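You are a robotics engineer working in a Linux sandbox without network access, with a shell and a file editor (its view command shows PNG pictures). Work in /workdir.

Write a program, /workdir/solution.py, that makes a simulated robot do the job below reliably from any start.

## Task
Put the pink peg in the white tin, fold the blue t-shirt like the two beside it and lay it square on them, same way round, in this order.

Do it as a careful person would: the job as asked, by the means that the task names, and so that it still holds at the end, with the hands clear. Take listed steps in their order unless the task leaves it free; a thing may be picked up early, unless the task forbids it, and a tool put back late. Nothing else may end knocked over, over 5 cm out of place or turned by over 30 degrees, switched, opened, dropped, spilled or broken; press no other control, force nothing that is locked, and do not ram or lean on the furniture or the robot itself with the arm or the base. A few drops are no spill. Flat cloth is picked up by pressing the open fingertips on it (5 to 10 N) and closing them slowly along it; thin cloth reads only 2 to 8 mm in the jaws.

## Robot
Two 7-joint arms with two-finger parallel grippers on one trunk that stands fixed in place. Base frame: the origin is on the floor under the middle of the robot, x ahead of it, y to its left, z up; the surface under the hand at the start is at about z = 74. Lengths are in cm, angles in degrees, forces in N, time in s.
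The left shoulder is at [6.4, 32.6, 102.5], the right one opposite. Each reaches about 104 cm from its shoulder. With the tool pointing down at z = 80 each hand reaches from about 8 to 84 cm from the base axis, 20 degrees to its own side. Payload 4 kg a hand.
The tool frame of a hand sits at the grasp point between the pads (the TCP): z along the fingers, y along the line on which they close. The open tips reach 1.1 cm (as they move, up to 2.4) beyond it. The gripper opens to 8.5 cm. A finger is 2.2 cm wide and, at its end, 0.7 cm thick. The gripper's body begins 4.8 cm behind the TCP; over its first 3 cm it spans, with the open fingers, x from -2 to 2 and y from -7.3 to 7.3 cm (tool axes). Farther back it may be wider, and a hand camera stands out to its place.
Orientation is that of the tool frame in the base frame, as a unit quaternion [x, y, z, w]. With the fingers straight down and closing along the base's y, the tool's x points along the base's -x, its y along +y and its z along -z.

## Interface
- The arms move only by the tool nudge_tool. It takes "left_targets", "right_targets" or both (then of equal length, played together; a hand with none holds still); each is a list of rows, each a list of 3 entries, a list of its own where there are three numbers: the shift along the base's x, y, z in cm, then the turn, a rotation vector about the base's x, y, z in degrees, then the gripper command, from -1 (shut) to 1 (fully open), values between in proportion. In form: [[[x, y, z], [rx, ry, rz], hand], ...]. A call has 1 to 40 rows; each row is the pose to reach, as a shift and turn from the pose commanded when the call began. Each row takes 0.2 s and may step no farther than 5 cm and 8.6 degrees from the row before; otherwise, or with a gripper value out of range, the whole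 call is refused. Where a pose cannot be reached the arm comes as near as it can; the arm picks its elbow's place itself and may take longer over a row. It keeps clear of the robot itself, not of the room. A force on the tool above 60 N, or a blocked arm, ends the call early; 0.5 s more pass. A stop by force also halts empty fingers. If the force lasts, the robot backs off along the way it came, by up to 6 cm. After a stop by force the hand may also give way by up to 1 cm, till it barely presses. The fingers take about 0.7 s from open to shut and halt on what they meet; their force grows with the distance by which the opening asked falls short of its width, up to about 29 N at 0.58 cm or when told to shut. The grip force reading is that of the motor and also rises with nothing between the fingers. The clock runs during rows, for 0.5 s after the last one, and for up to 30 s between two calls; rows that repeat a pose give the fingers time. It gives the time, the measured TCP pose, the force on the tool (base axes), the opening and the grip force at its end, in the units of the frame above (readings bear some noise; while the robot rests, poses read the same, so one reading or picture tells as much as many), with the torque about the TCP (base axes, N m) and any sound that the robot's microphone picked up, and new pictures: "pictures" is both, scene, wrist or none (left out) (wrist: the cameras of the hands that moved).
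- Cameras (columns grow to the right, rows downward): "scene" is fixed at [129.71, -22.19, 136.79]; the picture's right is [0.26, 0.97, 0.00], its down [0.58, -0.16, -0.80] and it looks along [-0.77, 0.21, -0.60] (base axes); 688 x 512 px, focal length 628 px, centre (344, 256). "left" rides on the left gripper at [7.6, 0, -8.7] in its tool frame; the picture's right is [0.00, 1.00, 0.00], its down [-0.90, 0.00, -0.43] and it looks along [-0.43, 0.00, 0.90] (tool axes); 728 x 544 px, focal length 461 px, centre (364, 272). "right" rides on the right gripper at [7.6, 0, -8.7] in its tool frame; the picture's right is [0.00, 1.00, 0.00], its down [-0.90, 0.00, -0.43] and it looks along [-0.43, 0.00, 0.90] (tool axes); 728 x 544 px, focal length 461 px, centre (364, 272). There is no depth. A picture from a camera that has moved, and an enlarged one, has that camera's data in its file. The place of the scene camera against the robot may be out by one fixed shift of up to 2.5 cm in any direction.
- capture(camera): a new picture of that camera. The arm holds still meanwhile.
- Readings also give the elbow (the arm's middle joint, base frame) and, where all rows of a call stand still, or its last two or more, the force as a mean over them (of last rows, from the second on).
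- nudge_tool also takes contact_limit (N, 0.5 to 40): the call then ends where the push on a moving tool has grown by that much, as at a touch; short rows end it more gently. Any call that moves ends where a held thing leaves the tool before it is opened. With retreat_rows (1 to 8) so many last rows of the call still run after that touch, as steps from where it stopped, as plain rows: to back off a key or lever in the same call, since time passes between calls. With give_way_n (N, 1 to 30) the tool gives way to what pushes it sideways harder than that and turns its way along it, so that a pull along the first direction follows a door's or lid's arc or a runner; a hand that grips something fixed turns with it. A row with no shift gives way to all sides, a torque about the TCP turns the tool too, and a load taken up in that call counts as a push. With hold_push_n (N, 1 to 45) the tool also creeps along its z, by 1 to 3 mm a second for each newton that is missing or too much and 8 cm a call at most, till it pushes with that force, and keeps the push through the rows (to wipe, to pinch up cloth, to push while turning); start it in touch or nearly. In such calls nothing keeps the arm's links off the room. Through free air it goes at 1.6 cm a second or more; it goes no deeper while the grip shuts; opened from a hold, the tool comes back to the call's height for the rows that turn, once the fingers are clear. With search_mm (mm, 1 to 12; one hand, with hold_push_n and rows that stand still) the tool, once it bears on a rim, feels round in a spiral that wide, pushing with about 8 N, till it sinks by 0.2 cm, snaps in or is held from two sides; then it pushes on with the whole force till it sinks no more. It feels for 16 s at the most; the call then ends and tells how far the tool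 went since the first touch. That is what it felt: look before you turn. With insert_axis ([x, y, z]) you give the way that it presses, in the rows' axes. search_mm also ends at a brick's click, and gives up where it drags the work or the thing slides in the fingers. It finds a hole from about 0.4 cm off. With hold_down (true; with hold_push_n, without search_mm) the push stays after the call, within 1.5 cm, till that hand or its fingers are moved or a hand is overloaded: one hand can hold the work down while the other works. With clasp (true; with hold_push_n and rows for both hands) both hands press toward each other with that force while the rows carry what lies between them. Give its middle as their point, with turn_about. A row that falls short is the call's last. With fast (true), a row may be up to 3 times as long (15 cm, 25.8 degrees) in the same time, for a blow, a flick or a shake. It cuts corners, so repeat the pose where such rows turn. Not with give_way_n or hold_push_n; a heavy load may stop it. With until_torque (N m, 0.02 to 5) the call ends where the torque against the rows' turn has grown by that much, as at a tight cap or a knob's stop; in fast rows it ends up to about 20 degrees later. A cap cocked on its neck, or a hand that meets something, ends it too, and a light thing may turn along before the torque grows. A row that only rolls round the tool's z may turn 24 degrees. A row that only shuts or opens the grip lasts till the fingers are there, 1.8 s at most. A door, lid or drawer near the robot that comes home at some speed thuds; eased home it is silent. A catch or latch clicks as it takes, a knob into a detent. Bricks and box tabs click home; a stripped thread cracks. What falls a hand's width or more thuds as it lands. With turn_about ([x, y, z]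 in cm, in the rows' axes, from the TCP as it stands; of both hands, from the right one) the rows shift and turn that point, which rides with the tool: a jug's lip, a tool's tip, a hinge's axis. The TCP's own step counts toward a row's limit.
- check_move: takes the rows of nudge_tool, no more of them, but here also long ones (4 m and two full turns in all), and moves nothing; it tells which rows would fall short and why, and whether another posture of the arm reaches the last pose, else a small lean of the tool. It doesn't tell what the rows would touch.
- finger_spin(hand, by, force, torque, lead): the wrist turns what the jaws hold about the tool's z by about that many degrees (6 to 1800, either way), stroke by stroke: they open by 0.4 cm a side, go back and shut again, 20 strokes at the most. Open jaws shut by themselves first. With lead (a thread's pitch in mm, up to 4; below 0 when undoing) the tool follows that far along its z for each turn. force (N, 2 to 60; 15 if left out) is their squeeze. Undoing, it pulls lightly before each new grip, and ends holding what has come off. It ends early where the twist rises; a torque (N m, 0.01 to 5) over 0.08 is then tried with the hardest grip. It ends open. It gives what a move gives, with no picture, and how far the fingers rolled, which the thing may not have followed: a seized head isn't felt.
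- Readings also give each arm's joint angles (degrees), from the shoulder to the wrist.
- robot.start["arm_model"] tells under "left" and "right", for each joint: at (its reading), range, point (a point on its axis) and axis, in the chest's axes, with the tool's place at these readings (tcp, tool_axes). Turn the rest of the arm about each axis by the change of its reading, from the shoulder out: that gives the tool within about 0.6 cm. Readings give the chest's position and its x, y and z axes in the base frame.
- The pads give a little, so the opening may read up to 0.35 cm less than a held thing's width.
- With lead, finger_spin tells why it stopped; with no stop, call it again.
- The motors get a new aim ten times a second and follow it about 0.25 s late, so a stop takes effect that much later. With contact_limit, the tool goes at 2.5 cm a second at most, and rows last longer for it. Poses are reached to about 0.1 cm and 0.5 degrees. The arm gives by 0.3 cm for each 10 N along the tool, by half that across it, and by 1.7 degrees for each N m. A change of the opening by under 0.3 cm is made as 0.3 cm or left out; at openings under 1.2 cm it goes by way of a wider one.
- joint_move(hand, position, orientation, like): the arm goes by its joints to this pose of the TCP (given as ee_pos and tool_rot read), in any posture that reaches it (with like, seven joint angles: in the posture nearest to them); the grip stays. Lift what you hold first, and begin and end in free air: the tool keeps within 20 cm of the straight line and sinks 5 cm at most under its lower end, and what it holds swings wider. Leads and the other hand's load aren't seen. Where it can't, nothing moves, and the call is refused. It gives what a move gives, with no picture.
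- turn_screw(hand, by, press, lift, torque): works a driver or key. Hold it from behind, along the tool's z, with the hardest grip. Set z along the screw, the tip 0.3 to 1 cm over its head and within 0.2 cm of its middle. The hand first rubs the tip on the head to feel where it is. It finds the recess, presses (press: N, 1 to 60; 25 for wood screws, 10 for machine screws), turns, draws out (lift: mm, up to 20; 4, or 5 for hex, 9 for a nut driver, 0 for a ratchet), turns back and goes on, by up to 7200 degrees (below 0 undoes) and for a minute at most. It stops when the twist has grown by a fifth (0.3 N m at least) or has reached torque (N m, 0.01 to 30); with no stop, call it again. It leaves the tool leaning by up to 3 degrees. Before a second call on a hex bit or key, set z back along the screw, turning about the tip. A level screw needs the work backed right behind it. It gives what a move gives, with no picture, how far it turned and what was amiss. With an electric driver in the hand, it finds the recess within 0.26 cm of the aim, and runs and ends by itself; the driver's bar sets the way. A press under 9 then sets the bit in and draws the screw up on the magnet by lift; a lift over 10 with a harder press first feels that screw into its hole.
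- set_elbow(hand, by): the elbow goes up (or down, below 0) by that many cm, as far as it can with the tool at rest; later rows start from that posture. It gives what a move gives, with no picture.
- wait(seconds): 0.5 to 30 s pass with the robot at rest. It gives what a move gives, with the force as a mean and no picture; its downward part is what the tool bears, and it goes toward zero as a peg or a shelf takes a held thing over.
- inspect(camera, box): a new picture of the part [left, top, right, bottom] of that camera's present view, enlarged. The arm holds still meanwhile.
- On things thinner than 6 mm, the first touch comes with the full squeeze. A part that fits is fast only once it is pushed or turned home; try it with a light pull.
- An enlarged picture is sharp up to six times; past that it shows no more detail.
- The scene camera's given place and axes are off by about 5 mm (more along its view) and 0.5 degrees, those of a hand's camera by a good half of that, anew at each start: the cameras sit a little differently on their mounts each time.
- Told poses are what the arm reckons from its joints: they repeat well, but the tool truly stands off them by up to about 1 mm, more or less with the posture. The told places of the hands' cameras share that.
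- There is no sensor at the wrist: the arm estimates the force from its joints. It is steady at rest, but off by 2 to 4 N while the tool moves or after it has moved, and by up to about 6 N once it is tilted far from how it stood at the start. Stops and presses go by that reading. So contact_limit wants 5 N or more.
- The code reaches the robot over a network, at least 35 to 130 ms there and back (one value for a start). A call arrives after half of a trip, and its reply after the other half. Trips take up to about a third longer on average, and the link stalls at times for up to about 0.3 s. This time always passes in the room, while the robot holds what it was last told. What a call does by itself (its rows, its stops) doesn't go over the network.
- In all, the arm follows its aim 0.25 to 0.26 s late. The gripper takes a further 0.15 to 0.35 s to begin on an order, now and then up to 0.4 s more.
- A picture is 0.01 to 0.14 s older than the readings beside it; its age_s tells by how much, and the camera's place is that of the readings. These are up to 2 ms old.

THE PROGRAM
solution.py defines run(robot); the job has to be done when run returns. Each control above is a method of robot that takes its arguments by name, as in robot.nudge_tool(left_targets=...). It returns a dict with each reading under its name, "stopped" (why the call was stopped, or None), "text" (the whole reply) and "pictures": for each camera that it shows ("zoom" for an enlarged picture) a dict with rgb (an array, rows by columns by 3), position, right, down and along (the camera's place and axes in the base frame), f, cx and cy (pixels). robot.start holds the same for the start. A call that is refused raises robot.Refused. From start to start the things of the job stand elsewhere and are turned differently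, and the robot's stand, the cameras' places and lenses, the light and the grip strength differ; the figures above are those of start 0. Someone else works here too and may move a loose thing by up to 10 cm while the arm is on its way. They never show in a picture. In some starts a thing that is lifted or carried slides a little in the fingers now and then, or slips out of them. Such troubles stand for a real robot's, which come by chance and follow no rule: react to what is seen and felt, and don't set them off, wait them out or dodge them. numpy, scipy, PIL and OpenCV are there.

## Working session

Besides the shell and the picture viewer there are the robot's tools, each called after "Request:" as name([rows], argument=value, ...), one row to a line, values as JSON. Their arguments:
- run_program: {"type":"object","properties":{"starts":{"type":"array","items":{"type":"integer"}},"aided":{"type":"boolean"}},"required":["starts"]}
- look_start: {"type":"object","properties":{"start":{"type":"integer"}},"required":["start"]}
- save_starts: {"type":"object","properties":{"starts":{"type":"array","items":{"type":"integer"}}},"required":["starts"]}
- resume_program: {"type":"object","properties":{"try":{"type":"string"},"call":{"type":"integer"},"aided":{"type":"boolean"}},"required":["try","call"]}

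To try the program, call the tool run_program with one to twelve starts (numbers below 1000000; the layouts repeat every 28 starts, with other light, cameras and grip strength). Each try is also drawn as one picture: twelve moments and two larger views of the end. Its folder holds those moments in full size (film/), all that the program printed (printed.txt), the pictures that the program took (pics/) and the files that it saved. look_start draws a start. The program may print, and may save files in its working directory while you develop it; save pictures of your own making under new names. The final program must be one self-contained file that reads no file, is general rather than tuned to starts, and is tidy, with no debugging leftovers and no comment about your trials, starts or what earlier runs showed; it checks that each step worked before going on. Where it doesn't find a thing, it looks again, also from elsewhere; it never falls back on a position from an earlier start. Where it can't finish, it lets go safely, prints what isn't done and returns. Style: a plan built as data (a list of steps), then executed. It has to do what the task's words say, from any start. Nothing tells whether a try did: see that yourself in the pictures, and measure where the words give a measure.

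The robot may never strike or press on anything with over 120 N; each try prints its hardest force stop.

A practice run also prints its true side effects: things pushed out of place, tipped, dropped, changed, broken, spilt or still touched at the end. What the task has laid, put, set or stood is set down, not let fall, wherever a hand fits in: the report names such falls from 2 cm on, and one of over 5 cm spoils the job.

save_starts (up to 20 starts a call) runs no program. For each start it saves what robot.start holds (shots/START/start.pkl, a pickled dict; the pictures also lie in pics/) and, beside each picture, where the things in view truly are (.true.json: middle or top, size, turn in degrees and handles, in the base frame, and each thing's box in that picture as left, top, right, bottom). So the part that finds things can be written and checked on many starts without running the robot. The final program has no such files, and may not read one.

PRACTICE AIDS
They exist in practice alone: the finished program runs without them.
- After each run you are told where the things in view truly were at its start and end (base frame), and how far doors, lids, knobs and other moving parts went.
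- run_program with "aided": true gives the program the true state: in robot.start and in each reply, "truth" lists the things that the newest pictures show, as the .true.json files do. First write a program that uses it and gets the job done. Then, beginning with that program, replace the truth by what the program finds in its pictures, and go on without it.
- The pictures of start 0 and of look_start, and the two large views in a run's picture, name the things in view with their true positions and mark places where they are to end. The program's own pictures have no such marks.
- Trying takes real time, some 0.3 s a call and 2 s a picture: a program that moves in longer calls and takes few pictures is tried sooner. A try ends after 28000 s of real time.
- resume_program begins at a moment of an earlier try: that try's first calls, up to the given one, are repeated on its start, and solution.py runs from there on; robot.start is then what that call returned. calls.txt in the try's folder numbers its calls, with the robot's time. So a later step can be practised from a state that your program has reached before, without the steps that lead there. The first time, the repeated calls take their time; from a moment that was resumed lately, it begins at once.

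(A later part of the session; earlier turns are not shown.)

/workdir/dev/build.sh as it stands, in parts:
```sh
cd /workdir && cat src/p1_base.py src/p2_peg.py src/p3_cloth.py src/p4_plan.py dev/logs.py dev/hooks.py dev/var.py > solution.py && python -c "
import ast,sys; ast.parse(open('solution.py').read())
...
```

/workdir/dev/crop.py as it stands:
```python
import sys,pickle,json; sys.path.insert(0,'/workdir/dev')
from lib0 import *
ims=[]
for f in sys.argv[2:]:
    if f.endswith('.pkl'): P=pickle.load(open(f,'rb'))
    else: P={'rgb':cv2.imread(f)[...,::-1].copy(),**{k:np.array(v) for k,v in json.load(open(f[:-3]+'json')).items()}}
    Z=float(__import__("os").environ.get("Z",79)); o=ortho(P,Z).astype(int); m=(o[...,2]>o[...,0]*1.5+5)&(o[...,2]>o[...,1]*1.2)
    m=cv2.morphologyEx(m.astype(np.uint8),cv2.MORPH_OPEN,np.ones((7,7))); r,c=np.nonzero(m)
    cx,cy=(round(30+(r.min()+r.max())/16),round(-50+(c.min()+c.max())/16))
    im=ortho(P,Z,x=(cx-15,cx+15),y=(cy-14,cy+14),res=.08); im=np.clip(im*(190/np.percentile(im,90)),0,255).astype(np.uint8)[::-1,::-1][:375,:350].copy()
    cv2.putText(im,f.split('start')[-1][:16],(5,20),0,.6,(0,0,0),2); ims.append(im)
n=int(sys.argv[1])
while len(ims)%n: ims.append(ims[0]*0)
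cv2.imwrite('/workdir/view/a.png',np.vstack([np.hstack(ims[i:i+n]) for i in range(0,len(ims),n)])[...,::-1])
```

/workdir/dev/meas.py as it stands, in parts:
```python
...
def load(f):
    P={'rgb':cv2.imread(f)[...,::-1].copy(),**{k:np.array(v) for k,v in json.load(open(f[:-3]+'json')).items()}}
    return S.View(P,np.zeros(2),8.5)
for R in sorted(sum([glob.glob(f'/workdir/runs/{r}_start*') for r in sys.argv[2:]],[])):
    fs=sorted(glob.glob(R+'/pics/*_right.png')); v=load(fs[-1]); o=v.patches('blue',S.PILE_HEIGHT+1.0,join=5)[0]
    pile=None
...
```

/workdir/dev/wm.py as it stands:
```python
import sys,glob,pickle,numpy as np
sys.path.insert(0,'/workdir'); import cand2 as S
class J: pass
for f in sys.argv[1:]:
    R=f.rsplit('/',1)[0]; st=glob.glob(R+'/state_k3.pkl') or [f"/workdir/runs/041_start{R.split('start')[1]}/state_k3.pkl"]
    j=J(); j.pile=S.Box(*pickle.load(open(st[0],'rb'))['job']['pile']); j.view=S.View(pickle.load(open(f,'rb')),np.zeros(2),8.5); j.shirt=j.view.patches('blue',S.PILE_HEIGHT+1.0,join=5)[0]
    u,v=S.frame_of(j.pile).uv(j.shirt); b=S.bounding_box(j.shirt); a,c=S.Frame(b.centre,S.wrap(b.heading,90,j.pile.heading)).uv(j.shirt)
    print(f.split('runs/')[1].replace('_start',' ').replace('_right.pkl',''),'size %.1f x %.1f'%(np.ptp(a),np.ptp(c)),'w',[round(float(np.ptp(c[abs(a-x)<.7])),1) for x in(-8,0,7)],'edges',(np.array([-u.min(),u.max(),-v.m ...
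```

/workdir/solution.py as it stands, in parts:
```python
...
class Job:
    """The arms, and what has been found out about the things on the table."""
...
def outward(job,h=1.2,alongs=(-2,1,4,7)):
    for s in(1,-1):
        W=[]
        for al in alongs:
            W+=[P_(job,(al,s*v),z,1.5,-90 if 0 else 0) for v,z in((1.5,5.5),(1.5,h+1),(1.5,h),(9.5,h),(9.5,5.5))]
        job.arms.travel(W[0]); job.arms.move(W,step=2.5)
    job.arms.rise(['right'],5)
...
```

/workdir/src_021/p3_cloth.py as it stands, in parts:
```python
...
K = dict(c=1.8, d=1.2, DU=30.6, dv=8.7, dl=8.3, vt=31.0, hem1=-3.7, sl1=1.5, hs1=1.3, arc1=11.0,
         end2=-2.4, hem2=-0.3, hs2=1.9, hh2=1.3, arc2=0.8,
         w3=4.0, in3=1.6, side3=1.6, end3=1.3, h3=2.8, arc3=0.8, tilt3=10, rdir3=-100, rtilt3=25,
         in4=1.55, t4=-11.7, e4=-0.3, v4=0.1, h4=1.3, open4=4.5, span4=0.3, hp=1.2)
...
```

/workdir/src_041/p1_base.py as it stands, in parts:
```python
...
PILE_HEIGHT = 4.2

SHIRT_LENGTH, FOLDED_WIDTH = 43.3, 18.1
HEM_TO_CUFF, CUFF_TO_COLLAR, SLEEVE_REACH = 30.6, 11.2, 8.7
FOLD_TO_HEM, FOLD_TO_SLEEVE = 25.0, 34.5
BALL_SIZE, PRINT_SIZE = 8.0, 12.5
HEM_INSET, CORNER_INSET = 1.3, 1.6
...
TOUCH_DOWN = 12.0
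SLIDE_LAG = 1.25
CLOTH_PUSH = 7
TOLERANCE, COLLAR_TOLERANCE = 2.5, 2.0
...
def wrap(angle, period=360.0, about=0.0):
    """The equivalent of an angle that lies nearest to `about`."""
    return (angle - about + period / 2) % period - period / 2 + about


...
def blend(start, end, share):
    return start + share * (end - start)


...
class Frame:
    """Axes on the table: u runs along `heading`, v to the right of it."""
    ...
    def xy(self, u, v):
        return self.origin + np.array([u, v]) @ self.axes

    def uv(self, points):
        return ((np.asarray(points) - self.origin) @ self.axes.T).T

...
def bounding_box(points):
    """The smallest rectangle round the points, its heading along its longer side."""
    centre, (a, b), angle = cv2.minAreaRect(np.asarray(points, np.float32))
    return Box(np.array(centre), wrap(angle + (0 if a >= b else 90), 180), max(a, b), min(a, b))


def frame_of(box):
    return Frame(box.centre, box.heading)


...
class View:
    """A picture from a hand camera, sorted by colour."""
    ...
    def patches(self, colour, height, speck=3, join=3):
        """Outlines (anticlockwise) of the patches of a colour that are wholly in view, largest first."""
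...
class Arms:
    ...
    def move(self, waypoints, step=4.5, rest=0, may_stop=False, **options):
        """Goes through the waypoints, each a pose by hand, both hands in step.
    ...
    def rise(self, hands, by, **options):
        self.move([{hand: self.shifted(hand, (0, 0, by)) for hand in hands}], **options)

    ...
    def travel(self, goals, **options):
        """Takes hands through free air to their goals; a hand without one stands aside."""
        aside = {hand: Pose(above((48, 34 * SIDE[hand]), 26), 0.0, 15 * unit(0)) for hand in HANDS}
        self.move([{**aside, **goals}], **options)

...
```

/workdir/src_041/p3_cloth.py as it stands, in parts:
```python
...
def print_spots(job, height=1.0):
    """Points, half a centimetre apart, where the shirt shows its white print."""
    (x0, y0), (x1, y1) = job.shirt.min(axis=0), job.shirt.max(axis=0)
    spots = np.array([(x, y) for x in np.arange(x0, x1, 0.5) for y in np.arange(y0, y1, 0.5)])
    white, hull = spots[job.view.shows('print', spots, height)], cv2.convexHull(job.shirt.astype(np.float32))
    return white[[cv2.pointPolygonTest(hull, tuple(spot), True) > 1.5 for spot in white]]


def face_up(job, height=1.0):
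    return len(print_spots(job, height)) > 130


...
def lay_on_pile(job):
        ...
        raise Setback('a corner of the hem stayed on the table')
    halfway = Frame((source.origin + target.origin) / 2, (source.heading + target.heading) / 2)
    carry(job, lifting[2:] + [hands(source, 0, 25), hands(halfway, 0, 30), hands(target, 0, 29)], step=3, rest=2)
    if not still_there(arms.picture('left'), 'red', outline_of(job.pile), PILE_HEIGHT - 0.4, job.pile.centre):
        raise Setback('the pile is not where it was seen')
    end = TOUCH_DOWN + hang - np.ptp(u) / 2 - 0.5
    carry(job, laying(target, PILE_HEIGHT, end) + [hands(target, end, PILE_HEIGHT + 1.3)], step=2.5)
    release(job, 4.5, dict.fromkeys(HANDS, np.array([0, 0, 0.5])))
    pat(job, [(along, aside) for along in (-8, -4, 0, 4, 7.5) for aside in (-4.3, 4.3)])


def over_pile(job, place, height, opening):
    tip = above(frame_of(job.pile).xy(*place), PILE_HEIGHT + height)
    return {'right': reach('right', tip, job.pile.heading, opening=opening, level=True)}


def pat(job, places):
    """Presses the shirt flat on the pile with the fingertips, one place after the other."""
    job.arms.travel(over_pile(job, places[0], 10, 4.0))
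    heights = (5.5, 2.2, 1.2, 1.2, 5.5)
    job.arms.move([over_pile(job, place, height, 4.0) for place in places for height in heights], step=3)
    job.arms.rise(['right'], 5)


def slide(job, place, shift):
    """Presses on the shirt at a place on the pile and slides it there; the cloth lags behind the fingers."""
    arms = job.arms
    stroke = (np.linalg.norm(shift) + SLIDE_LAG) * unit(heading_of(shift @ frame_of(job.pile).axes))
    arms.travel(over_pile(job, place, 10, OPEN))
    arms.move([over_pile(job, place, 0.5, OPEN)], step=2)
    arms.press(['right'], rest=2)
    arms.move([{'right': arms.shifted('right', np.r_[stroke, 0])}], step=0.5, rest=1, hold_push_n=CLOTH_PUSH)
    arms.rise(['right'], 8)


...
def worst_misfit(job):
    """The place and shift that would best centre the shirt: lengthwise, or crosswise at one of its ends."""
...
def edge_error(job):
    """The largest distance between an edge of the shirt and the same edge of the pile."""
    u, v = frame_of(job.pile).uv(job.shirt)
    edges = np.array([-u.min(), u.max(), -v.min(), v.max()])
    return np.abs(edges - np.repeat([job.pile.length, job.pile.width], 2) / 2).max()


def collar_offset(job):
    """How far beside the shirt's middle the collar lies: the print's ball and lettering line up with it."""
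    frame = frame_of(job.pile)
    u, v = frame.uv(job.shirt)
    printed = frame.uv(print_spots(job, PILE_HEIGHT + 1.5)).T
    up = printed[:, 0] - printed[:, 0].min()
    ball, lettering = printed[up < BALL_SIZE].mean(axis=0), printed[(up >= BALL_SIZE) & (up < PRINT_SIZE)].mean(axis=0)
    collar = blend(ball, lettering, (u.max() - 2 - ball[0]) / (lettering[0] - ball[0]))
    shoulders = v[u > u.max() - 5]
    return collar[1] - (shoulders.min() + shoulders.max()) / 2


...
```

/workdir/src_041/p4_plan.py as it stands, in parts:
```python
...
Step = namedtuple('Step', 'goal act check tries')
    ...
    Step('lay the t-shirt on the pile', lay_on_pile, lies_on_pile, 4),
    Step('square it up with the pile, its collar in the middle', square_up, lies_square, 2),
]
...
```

Request:
resume_program(try="runs/041_start350", call=118)

```text
start 350: the program ran to its end; ended at 275 s after 8 calls; force stops 0; side effects: none; picture: runs/047_start350/film.png
truly, at the start (base frame, cm): pink peg middle [45.7, 21.8, 74.7], turned 33.0 degrees; pelota tin top [72.2, -34.5, 74.4], turned -90.0 degrees; blue t-shirt middle [64.6, 3.7, 75.0], its own corners (two of the hem, then the upper outer ends) [[56.2, 15.9, 74.2], [48.2, -5.3, 74.2], [73.0, -18.1, 74.3], [62.9, 21.9, 74.1]], the middle of its top edge [80.9, 7.2, 74.2], 58% lying open; folded red t-shirt middle [48.9, -30.5, 77.1], turned -89.0 degrees; folded yellow t-shirt middle [49.9, -30.1, 75.0], turned -91.0 degrees; wing nut middle [54.5, 46.3, 75.2], turned -90.0 degrees; wing nut middle [49.0, 46.3, 75.2], turned -90.0 degrees; wing nut middle [43.5, 46.3, 75.2], turned -90.0 degrees; buffer middle [37.9, 46.7, 74.6], turned -90.0 degrees; white tin middle [72.2, -34.5, 75.5], turned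 -90.0 degrees; drum head middle [52.5, 60.0, 75.1], turned -90.0 degrees; buffer middle [27.5, 46.7, 74.6], turned -90.0 degrees; bearing ring middle [32.5, 59.0, 75.0], turned -90.0 degrees
truly, at the end (base frame, cm): pink peg middle [71.9, -34.5, 75.1], turned 90.0 degrees; pelota tin top [72.2, -34.5, 74.4], turned -90.0 degrees; blue t-shirt middle [48.2, -30.3, 79.3], its own corners (two of the hem, then the upper outer ends) [[57.5, -22.6, 79.0], [55.3, -31.8, 78.7], [51.4, -25.3, 80.2], [51.0, -32.0, 78.9]], the middle of its top edge [58.2, -30.1, 78.3], 27% lying open; wing nut middle [49.0, 46.3, 75.2], turned -90.0 degrees; wing nut middle [43.5, 46.3, 75.2], turned -90.0 degrees; wing nut middle [54.5, 46.3, 75.2], turned -90.0 degrees; buffer middle [37.9, 46.7, 74.6], turned -90.0 degrees; buffer middle [32.7, 46.7, 74.6], turned -90.0 degrees; buffer middle [27.5, 46.7, 74.6], turned -90.0 degrees; drum head middle [52.5, 60.0, 75.1], turned -90.0 degrees; bearing ring middle [32.5, 59.0, 75.0], turned -90.0 degrees; folded red t-shirt middle [48.9, -30.5, 77.1], turned -89.0 degrees; folded yellow t-shirt middle [49.9, -30.1, 75.0], turned -91.0 degrees
```

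Request:
resume_program(try="runs/041_start350", call=118)

```text
start 350: the program ran to its end; ended at 280 s after 12 calls; force stops 0; side effects: none; picture: runs/048_start350/film.png
truly, at the start (base frame, cm): pink peg middle [45.7, 21.8, 74.7], turned 33.0 degrees; pelota tin top [72.2, -34.5, 74.4], turned -90.0 degrees; blue t-shirt middle [64.6, 3.7, 75.0], its own corners (two of the hem, then the upper outer ends) [[56.2, 15.9, 74.2], [48.2, -5.3, 74.2], [73.0, -18.1, 74.3], [62.9, 21.9, 74.1]], the middle of its top edge [80.9, 7.2, 74.2], 58% lying open; folded red t-shirt middle [48.9, -30.5, 77.1], turned -89.0 degrees; folded yellow t-shirt middle [49.9, -30.1, 75.0], turned -91.0 degrees; wing nut middle [54.5, 46.3, 75.2], turned -90.0 degrees; wing nut middle [49.0, 46.3, 75.2], turned -90.0 degrees; wing nut middle [43.5, 46.3, 75.2], turned -90.0 degrees; buffer middle [37.9, 46.7, 74.6], turned -90.0 degrees; white tin middle [72.2, -34.5, 75.5], turned -90.0 degrees; drum head middle [52.5, 60.0, 75.1], turned -90.0 degrees; buffer middle [27.5, 46.7, 74.6], turned -90.0 degrees; bearing ring middle [32.5, 59.0, 75.0], turned -90.0 degrees
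truly, at the end (base frame, cm): pink peg middle [71.9, -34.5, 75.1], turned 90.0 degrees; pelota tin top [72.2, -34.5, 74.4], turned -90.0 degrees; blue t-shirt middle [48.2, -30.5, 79.3], its own corners (two of the hem, then the upper outer ends) [[57.7, -23.0, 78.8], [55.5, -32.0, 78.8], [51.6, -25.8, 80.2], [51.0, -32.1, 78.6]], the middle of its top edge [58.3, -30.9, 78.3], 27% lying open; wing nut middle [49.0, 46.3, 75.2], turned -90.0 degrees; wing nut middle [43.5, 46.3, 75.2], turned -90.0 degrees; wing nut middle [54.5, 46.3, 75.2], turned -90.0 degrees; buffer middle [37.9, 46.7, 74.6], turned -90.0 degrees; buffer middle [32.7, 46.7, 74.6], turned -90.0 degrees; buffer middle [27.5, 46.7, 74.6], turned -90.0 degrees; drum head middle [52.5, 60.0, 75.1], turned -90.0 degrees; bearing ring middle [32.5, 59.0, 75.0], turned -90.0 degrees; folded red t-shirt middle [48.9, -30.5, 77.1], turned -89.0 degrees; folded yellow t-shirt middle [49.9, -30.1, 75.0], turned -91.0 degrees
```

Request:
resume_program(try="runs/041_start350", call=118)

```text
start 350: the program ran to its end; ended at 274 s after 8 calls; force stops 0; side effects: none; picture: runs/049_start350/film.png
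truly, at the start (base frame, cm): pink peg middle [45.7, 21.8, 74.7], turned 33.0 degrees; pelota tin top [72.2, -34.5, 74.4], turned -90.0 degrees; blue t-shirt middle [64.6, 3.7, 75.0], its own corners (two of the hem, then the upper outer ends) [[56.2, 15.9, 74.2], [48.2, -5.3, 74.2], [73.0, -18.1, 74.3], [62.9, 21.9, 74.1]], the middle of its top edge [80.9, 7.2, 74.2], 58% lying open; folded red t-shirt middle [48.9, -30.5, 77.1], turned -89.0 degrees; folded yellow t-shirt middle [49.9, -30.1, 75.0], turned -91.0 degrees; wing nut middle [54.5, 46.3, 75.2], turned -90.0 degrees; wing nut middle [49.0, 46.3, 75.2], turned -90.0 degrees; wing nut middle [43.5, 46.3, 75.2], turned -90.0 degrees; buffer middle [37.9, 46.7, 74.6], turned -90.0 degrees; white tin middle [72.2, -34.5, 75.5], turned -90.0 degrees; drum head middle [52.5, 60.0, 75.1], turned -90.0 degrees; buffer middle [27.5, 46.7, 74.6], turned -90.0 degrees; bearing ring middle [32.5, 59.0, 75.0], turned -90.0 degrees
truly, at the end (base frame, cm): pink peg middle [71.9, -34.5, 75.1], turned 90.0 degrees; pelota tin top [72.2, -34.5, 74.4], turned -90.0 degrees; blue t-shirt middle [48.2, -30.4, 79.3], its own corners (two of the hem, then the upper outer ends) [[57.5, -22.8, 78.8], [55.3, -32.0, 78.7], [51.3, -25.5, 80.2], [50.9, -32.1, 78.8]], the middle of its top edge [58.1, -30.5, 78.3], 27% lying open; wing nut middle [49.0, 46.3, 75.2], turned -90.0 degrees; wing nut middle [43.5, 46.3, 75.2], turned -90.0 degrees; wing nut middle [54.5, 46.3, 75.2], turned -90.0 degrees; buffer middle [37.9, 46.7, 74.6], turned -90.0 degrees; buffer middle [32.7, 46.7, 74.6], turned -90.0 degrees; buffer middle [27.5, 46.7, 74.6], turned -90.0 degrees; drum head middle [52.5, 60.0, 75.1], turned -90.0 degrees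; bearing ring middle [32.5, 59.0, 75.0], turned -90.0 degrees; folded red t-shirt middle [48.9, -30.5, 77.1], turned -89.0 degrees; folded yellow t-shirt middle [49.9, -30.1, 75.0], turned -91.0 degrees
```

```bash
cd /workdir; python dev/crop.py 4 runs/04[7-9]_*/*_k[a-f]_*.pkl; python dev/wm.py runs/04[35789]_*/*_k[a-f]_*.pkl
```

```text
043 350/102_ka size 19.0 x 19.5 w [19.5, 18.5, 18.7] edges [-0.7 -1.8  1.1  0.6] 248
043 350/109_kb size 21.4 x 19.5 w [19.5, 19.0, 19.4] edges [-0.3 -0.2  1.4  0.6] 241
043 350/115_kc size 21.9 x 21.0 w [19.6, 20.4, 21.0] edges [-0.2  0.5  1.3  2. ] 263
045 350/106_ka size 21.7 x 21.0 w [19.7, 20.5, 20.8] edges [-0.2  0.6  1.5  1.7] 262
045 350/113_kb size 22.0 x 20.8 w [19.7, 20.3, 20.6] edges [-0.1  0.9  1.4  1.6] 263
047 350/108_ka size 21.8 x 20.3 w [19.5, 19.8, 20.2] edges [-0.2  0.4  2.   0.6] 256
048 350/106_ka size 21.5 x 20.3 w [19.6, 19.9, 20.1] edges [-0.3  0.2  1.5  1. ] 263
048 350/112_kb size 21.7 x 20.4 w [19.5, 19.9, 20.1] edges [-0.1  0.2  1.5  1. ] 264
049 350/108_ka size 21.6 x 20.1 w [19.6, 19.8, 20.0] edges [-0.2  0.2  1.8  0.6] 255
```

View /workdir/view/a.png

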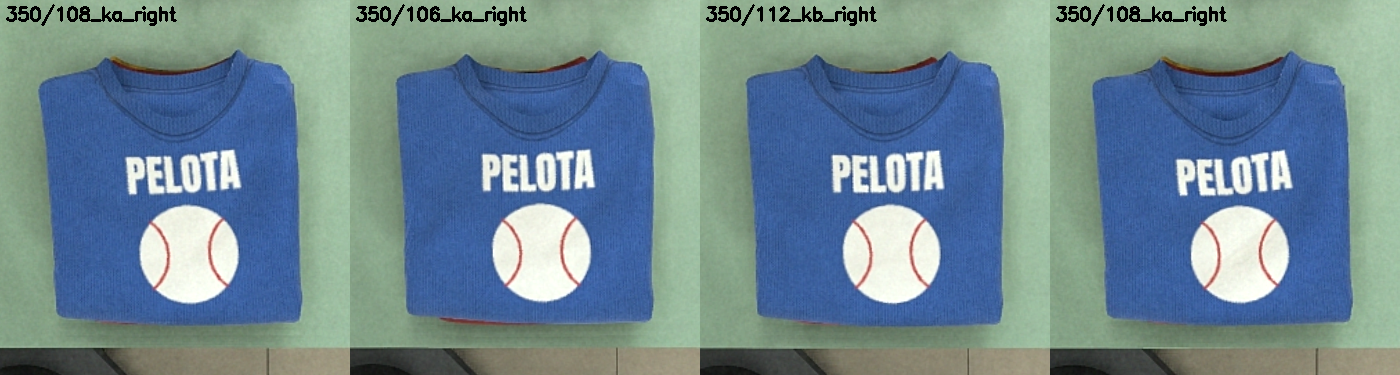

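```bash
cd /workdir && cat > dev/lw.py <<'E'
import sys,glob,json,pickle,cv2,numpy as np
sys.path.insert(0,'/workdir'); import cand2 as S
class J: pass
out=[]
for R in sorted(sum([glob.glob(f'/workdir/runs/{r}_start*') for r in sys.argv[1:]],[])):
    f=sorted(glob.glob(R+'/pics/*_right.png'))[-1]
    P={'rgb':cv2.imread(f)[...,::-1].copy(),**{k:np.array(v) for k,v in json.load(open(f[:-3]+'json')).items()}}
    j=J(); j.view=S.View(P,np.zeros(2),8.5); j.shirt=j.view.patches('blue',S.PILE_HEIGHT+1.0,join=5)[0]
    p=S.print_spots(j,5.7)
    if len(p)<50: continue
    b=S.bounding_box(j.shirt); u,v=S.Frame(b.centre,S.wrap(b.heading,90,0)).uv(p); up=u-u.min(); L=(up>=8)&(up<12.5)
    out.append(f"{R[-3:].strip('t')}:{len(p)}/{np.ptp(v[L]):.1f}/{np.ptp(v[up<7]):.1f}/{v[L].std()*12**.5:.1f}")
print(' '.join(out))
E
python dev/lw.py 035 036 040 041
```

```text
105:262/8.1/7.3/8.4 112:272/8.5/7.1/9.0 140:275/8.0/7.0/8.6 150:263/8.2/7.2/8.7 161:256/8.2/6.8/8.9 178:271/8.5/7.6/8.9 200:272/8.0/7.0/8.8 204:273/8.7/6.8/9.1 205:260/8.1/7.1/8.8 228:251/8.1/7.1/8.8 232:269/8.4/7.3/8.8 233:265/8.6/7.1/9.2 300:247/8.2/7.5/8.8 301:253/8.8/7.8/9.0 302:249/8.1/7.1/8.5 303:269/8.4/7.3/8.9 304:268/8.3/7.2/8.5 305:266/8.5/7.6/8.9 306:264/8.5/7.0/9.1 307:249/8.1/7.3/8.8 308:253/8.1/7.6/8.9 309:265/8.5/7.1/9.3 310:268/8.2/7.2/8.7 311:264/8.2/7.1/8.7 240:256/8.0/7.0/8.3 241:255/8.1/7.2/8.8 242:288/8.5/7.2/8.5 243:258/8.1/7.1/8.4 244:255/8.0/7.1/8.2 245:258/8.3/7.2/8.9 246:230/8.5/7.5/8.4 247:270/8.1/7.3/8.3 248:272/8.4/7.4/8.8 250:217/8.1/7.5/9.1 251:283/8.7/7.6/9.1 340:246/8.0/7.1/8.9 341:241/8.1/6.6/8.7 342:262/8.0/7.0/8.3 343:261/8.1/7.0/8.5 344:275/8.6/7.6/9.3 345:246/7.7/7.2/8.1 346:249/8.2/6.7/8.6 347:262/8.6/7.5/8.6 348:263/8.1/7.5/8.5 349:252/8.5/7.2/8.7 350:196/6.5/6.1/6.9 351:276/8.1/7.5/8.8
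```

```bash
cd /workdir && python - <<'E'
s=open('src/p3_cloth.py').read()
s=s.replace("""    pat(job, [(along, aside) for along in (-8, -4, 0, 4, 7.5) for aside in (-4.3, 4.3)])
""","")
old=s[s.index("def pat(job"):s.index("def slide(")]
new='''def smooth(job):
    """Pats the shirt flat. At the ridges left by the pinches, one fingertip holds while the other draws outward."""
    middle = frame_of(job.pile).uv(bounding_box(job.shirt).centre)[1]

    def pose(along, side, height, drawn):
        return over_pile(job, (along, middle + side * (4.0 + drawn / 2)), height, 4.0 + drawn)

    waypoints = []
    for number, (along, draw) in enumerate(PATS):
        pat = [(5.5, 0), (2.2, 0)] + 2 * [(1.2, 0)] + 4 * [(1.2, draw)] + [(5.5, draw)]
        waypoints += [pose(along, side, *moment) for side in ((1, -1) if number % 2 else (-1, 1)) for moment in pat]
    job.arms.travel(pose(PATS[0][0], -1, 10, 0))
    job.arms.move(waypoints, step=3)
    job.arms.rise(['right'], 5)


'''
s=s.replace(old,new)
old=s[s.index("def collar_offset"):]
new='''def print_parts(job):
    """The points of the print's ball and those of its lettering, in the pile's frame."""
    printed = frame_of(job.pile).uv(print_spots(job, PILE_HEIGHT + 1.5)).T
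    up = printed[:, 0] - printed[:, 0].min()
    return printed[up < BALL_SIZE], printed[(up >= BALL_SIZE) & (up < PRINT_SIZE)]


def lies_smooth(job):
    """Whether the lettering shows at its full width, which a pleat would shorten."""
    return (shirt_on_pile(job) and face_up(job, PILE_HEIGHT + 1.5)
            and np.ptp(print_parts(job)[1][:, 1]) > LETTERING_WIDTH - 1)


def collar_offset(job):
    """How far beside the shirt's middle the collar lies: the print's ball and lettering line up with it."""
    u, v = frame_of(job.pile).uv(job.shirt)
    ball, lettering = (part.mean(axis=0) for part in print_parts(job))
    collar = blend(ball, lettering, (u.max() - 2 - ball[0]) / (lettering[0] - ball[0]))
    shoulders = v[u > u.max() - 5]
    return collar[1] - (shoulders.min() + shoulders.max()) / 2


def square_up(job):
    """Slides the shirt into place, but only if it is well off, since sliding also shifts its layers."""
    place, shift = worst_misfit(job)
    if edge_error(job) > TOLERANCE - 0.4 and np.linalg.norm(shift) > 0.7:
        slide(job, place, shift)
        if shirt_on_pile(job):
            smooth(job)


def lies_square(job):
    return lies_smooth(job) and edge_error(job) < TOLERANCE and abs(collar_offset(job)) < COLLAR_TOLERANCE
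'''
s=s.replace(old,new)
open('src/p3_cloth.py','w').write(s)
s=open('src/p1_base.py').read()
s=s.replace("SHIRT_LENGTH, FOLDED_WIDTH = 43.3, 18.1","SHIRT_LENGTH, FOLDED_WIDTH = 43.3, 17.7").replace("BALL_SIZE, PRINT_SIZE = 8.0, 12.5","BALL_SIZE, PRINT_SIZE, LETTERING_WIDTH = 8.0, 12.5, 8.3")
s=s.replace("SLIDE_LAG = 1.25\n","PATS = [(-1, 1.5), (3, 1.5), (6.5, 1.5), (-4, 0), (-8, 0)]\nSLIDE_LAG = 1.25\n")
open('src/p1_base.py','w').write(s)
s=open('src/p4_plan.py').read()
s=s.replace("    Step('square it up","    Step('smooth it out', smooth, lies_smooth, 2),\n    Step('square it up")
open('src/p4_plan.py','w').write(s)
E
sh dev/final.sh; cp solution.py cand3.py
cat > dev/var.py <<'E'
OFF=0
_lp=Job.locate_pile
def _lp2(self,*a):
    _lp(self,*a)
    if TAG[0]=='c4' and OFF: K['pile']=self.pile; self.pile=self.pile._replace(centre=frame_of(self.pile).xy(0,OFF))
Job.locate_pile=_lp2
_st=still_there
def still_there(view,colour,*a): return True if colour=='red' and OFF else _st(view,colour,*a)
_sp=shirt_on_pile
def shirt_on_pile(job):
    job.pile=K.pop('pile',job.pile); return _sp(job)
VAR={368:dict(OFF=1.8),369:dict(OFF=-1.8),370:dict(OFF=1.8),371:dict(OFF=-1.8)}
E
sh dev/build.sh; cat dev/sm.py
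```

```text
unused: ['_', '__init__', 'run']
long lines: [] lines 1097
io: []
ok
import sys,glob,re,pickle,os,numpy as np
# compact summary of a run's logs
for R in sorted(glob.glob(f'/workdir/runs/{sys.argv[1]}_start*'),key=lambda r:int(r.split('start')[1])):
    if sys.argv[2:] and R.split('start')[1] not in sys.argv[2:]: continue
    L=open(R+'/log.txt').read().split('\n'); print('#',R.split('start')[1],L[0][4:].replace("'","").replace(': ','=')); st=''; pw=(9,9); out=''
    for l in L:
        if l.startswith('=='):
            st=l[3:5]
            if st[0]=='c' and out: print('  ',out); out=''
        w=[float(x) for x in re.findall(r' w=([\d.]+)',l)]
        if len(w)==2:
            if max(w)<1.5 and min(pw)>1.5 and st[0]=='c': out+=f'{st} {w} '
            pw=w
        if 'truth' in l and 'top_z' in l: out+='z'+re.search(r"top_z': ([\d.]+)",l).group(1)+' '
        if l.startswith('M'): out+=re.sub(r' +',' ',l[3:])+' '
        if 'SETBACK' in l or 'FAILED' in l: print('   !!',st,l[:150])
        if 'STOP' in l or 'SHORT' in l: print('   !',l.split()[0],st,l[max(l.find('STOP'),l.find('SHORT')):].replace('out of reach, approached as far as the arm can','')[:120])
    print('  ',out)
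    if os.path.exists(R+'/truth.pkl'):
        T=pickle.load(open(R+'/truth.pkl','rb')); b=T['blue t-shirt']; r=T['folded red t-shirt']
        a=np.radians(r['yaw']+90); A=np.array([[np.cos(a),np.sin(a)],[np.sin(a),-np.cos(a)]]); f=lambda p:(A@(np.array(p[:2])-r['centre'][:2])).round(1).tolist()
        print('   TRUE','centre',f(b['centre']),'neck',f(b['neck']),'corners',[f(c) for c in b['corners']],'zc',b['centre'][2])
```

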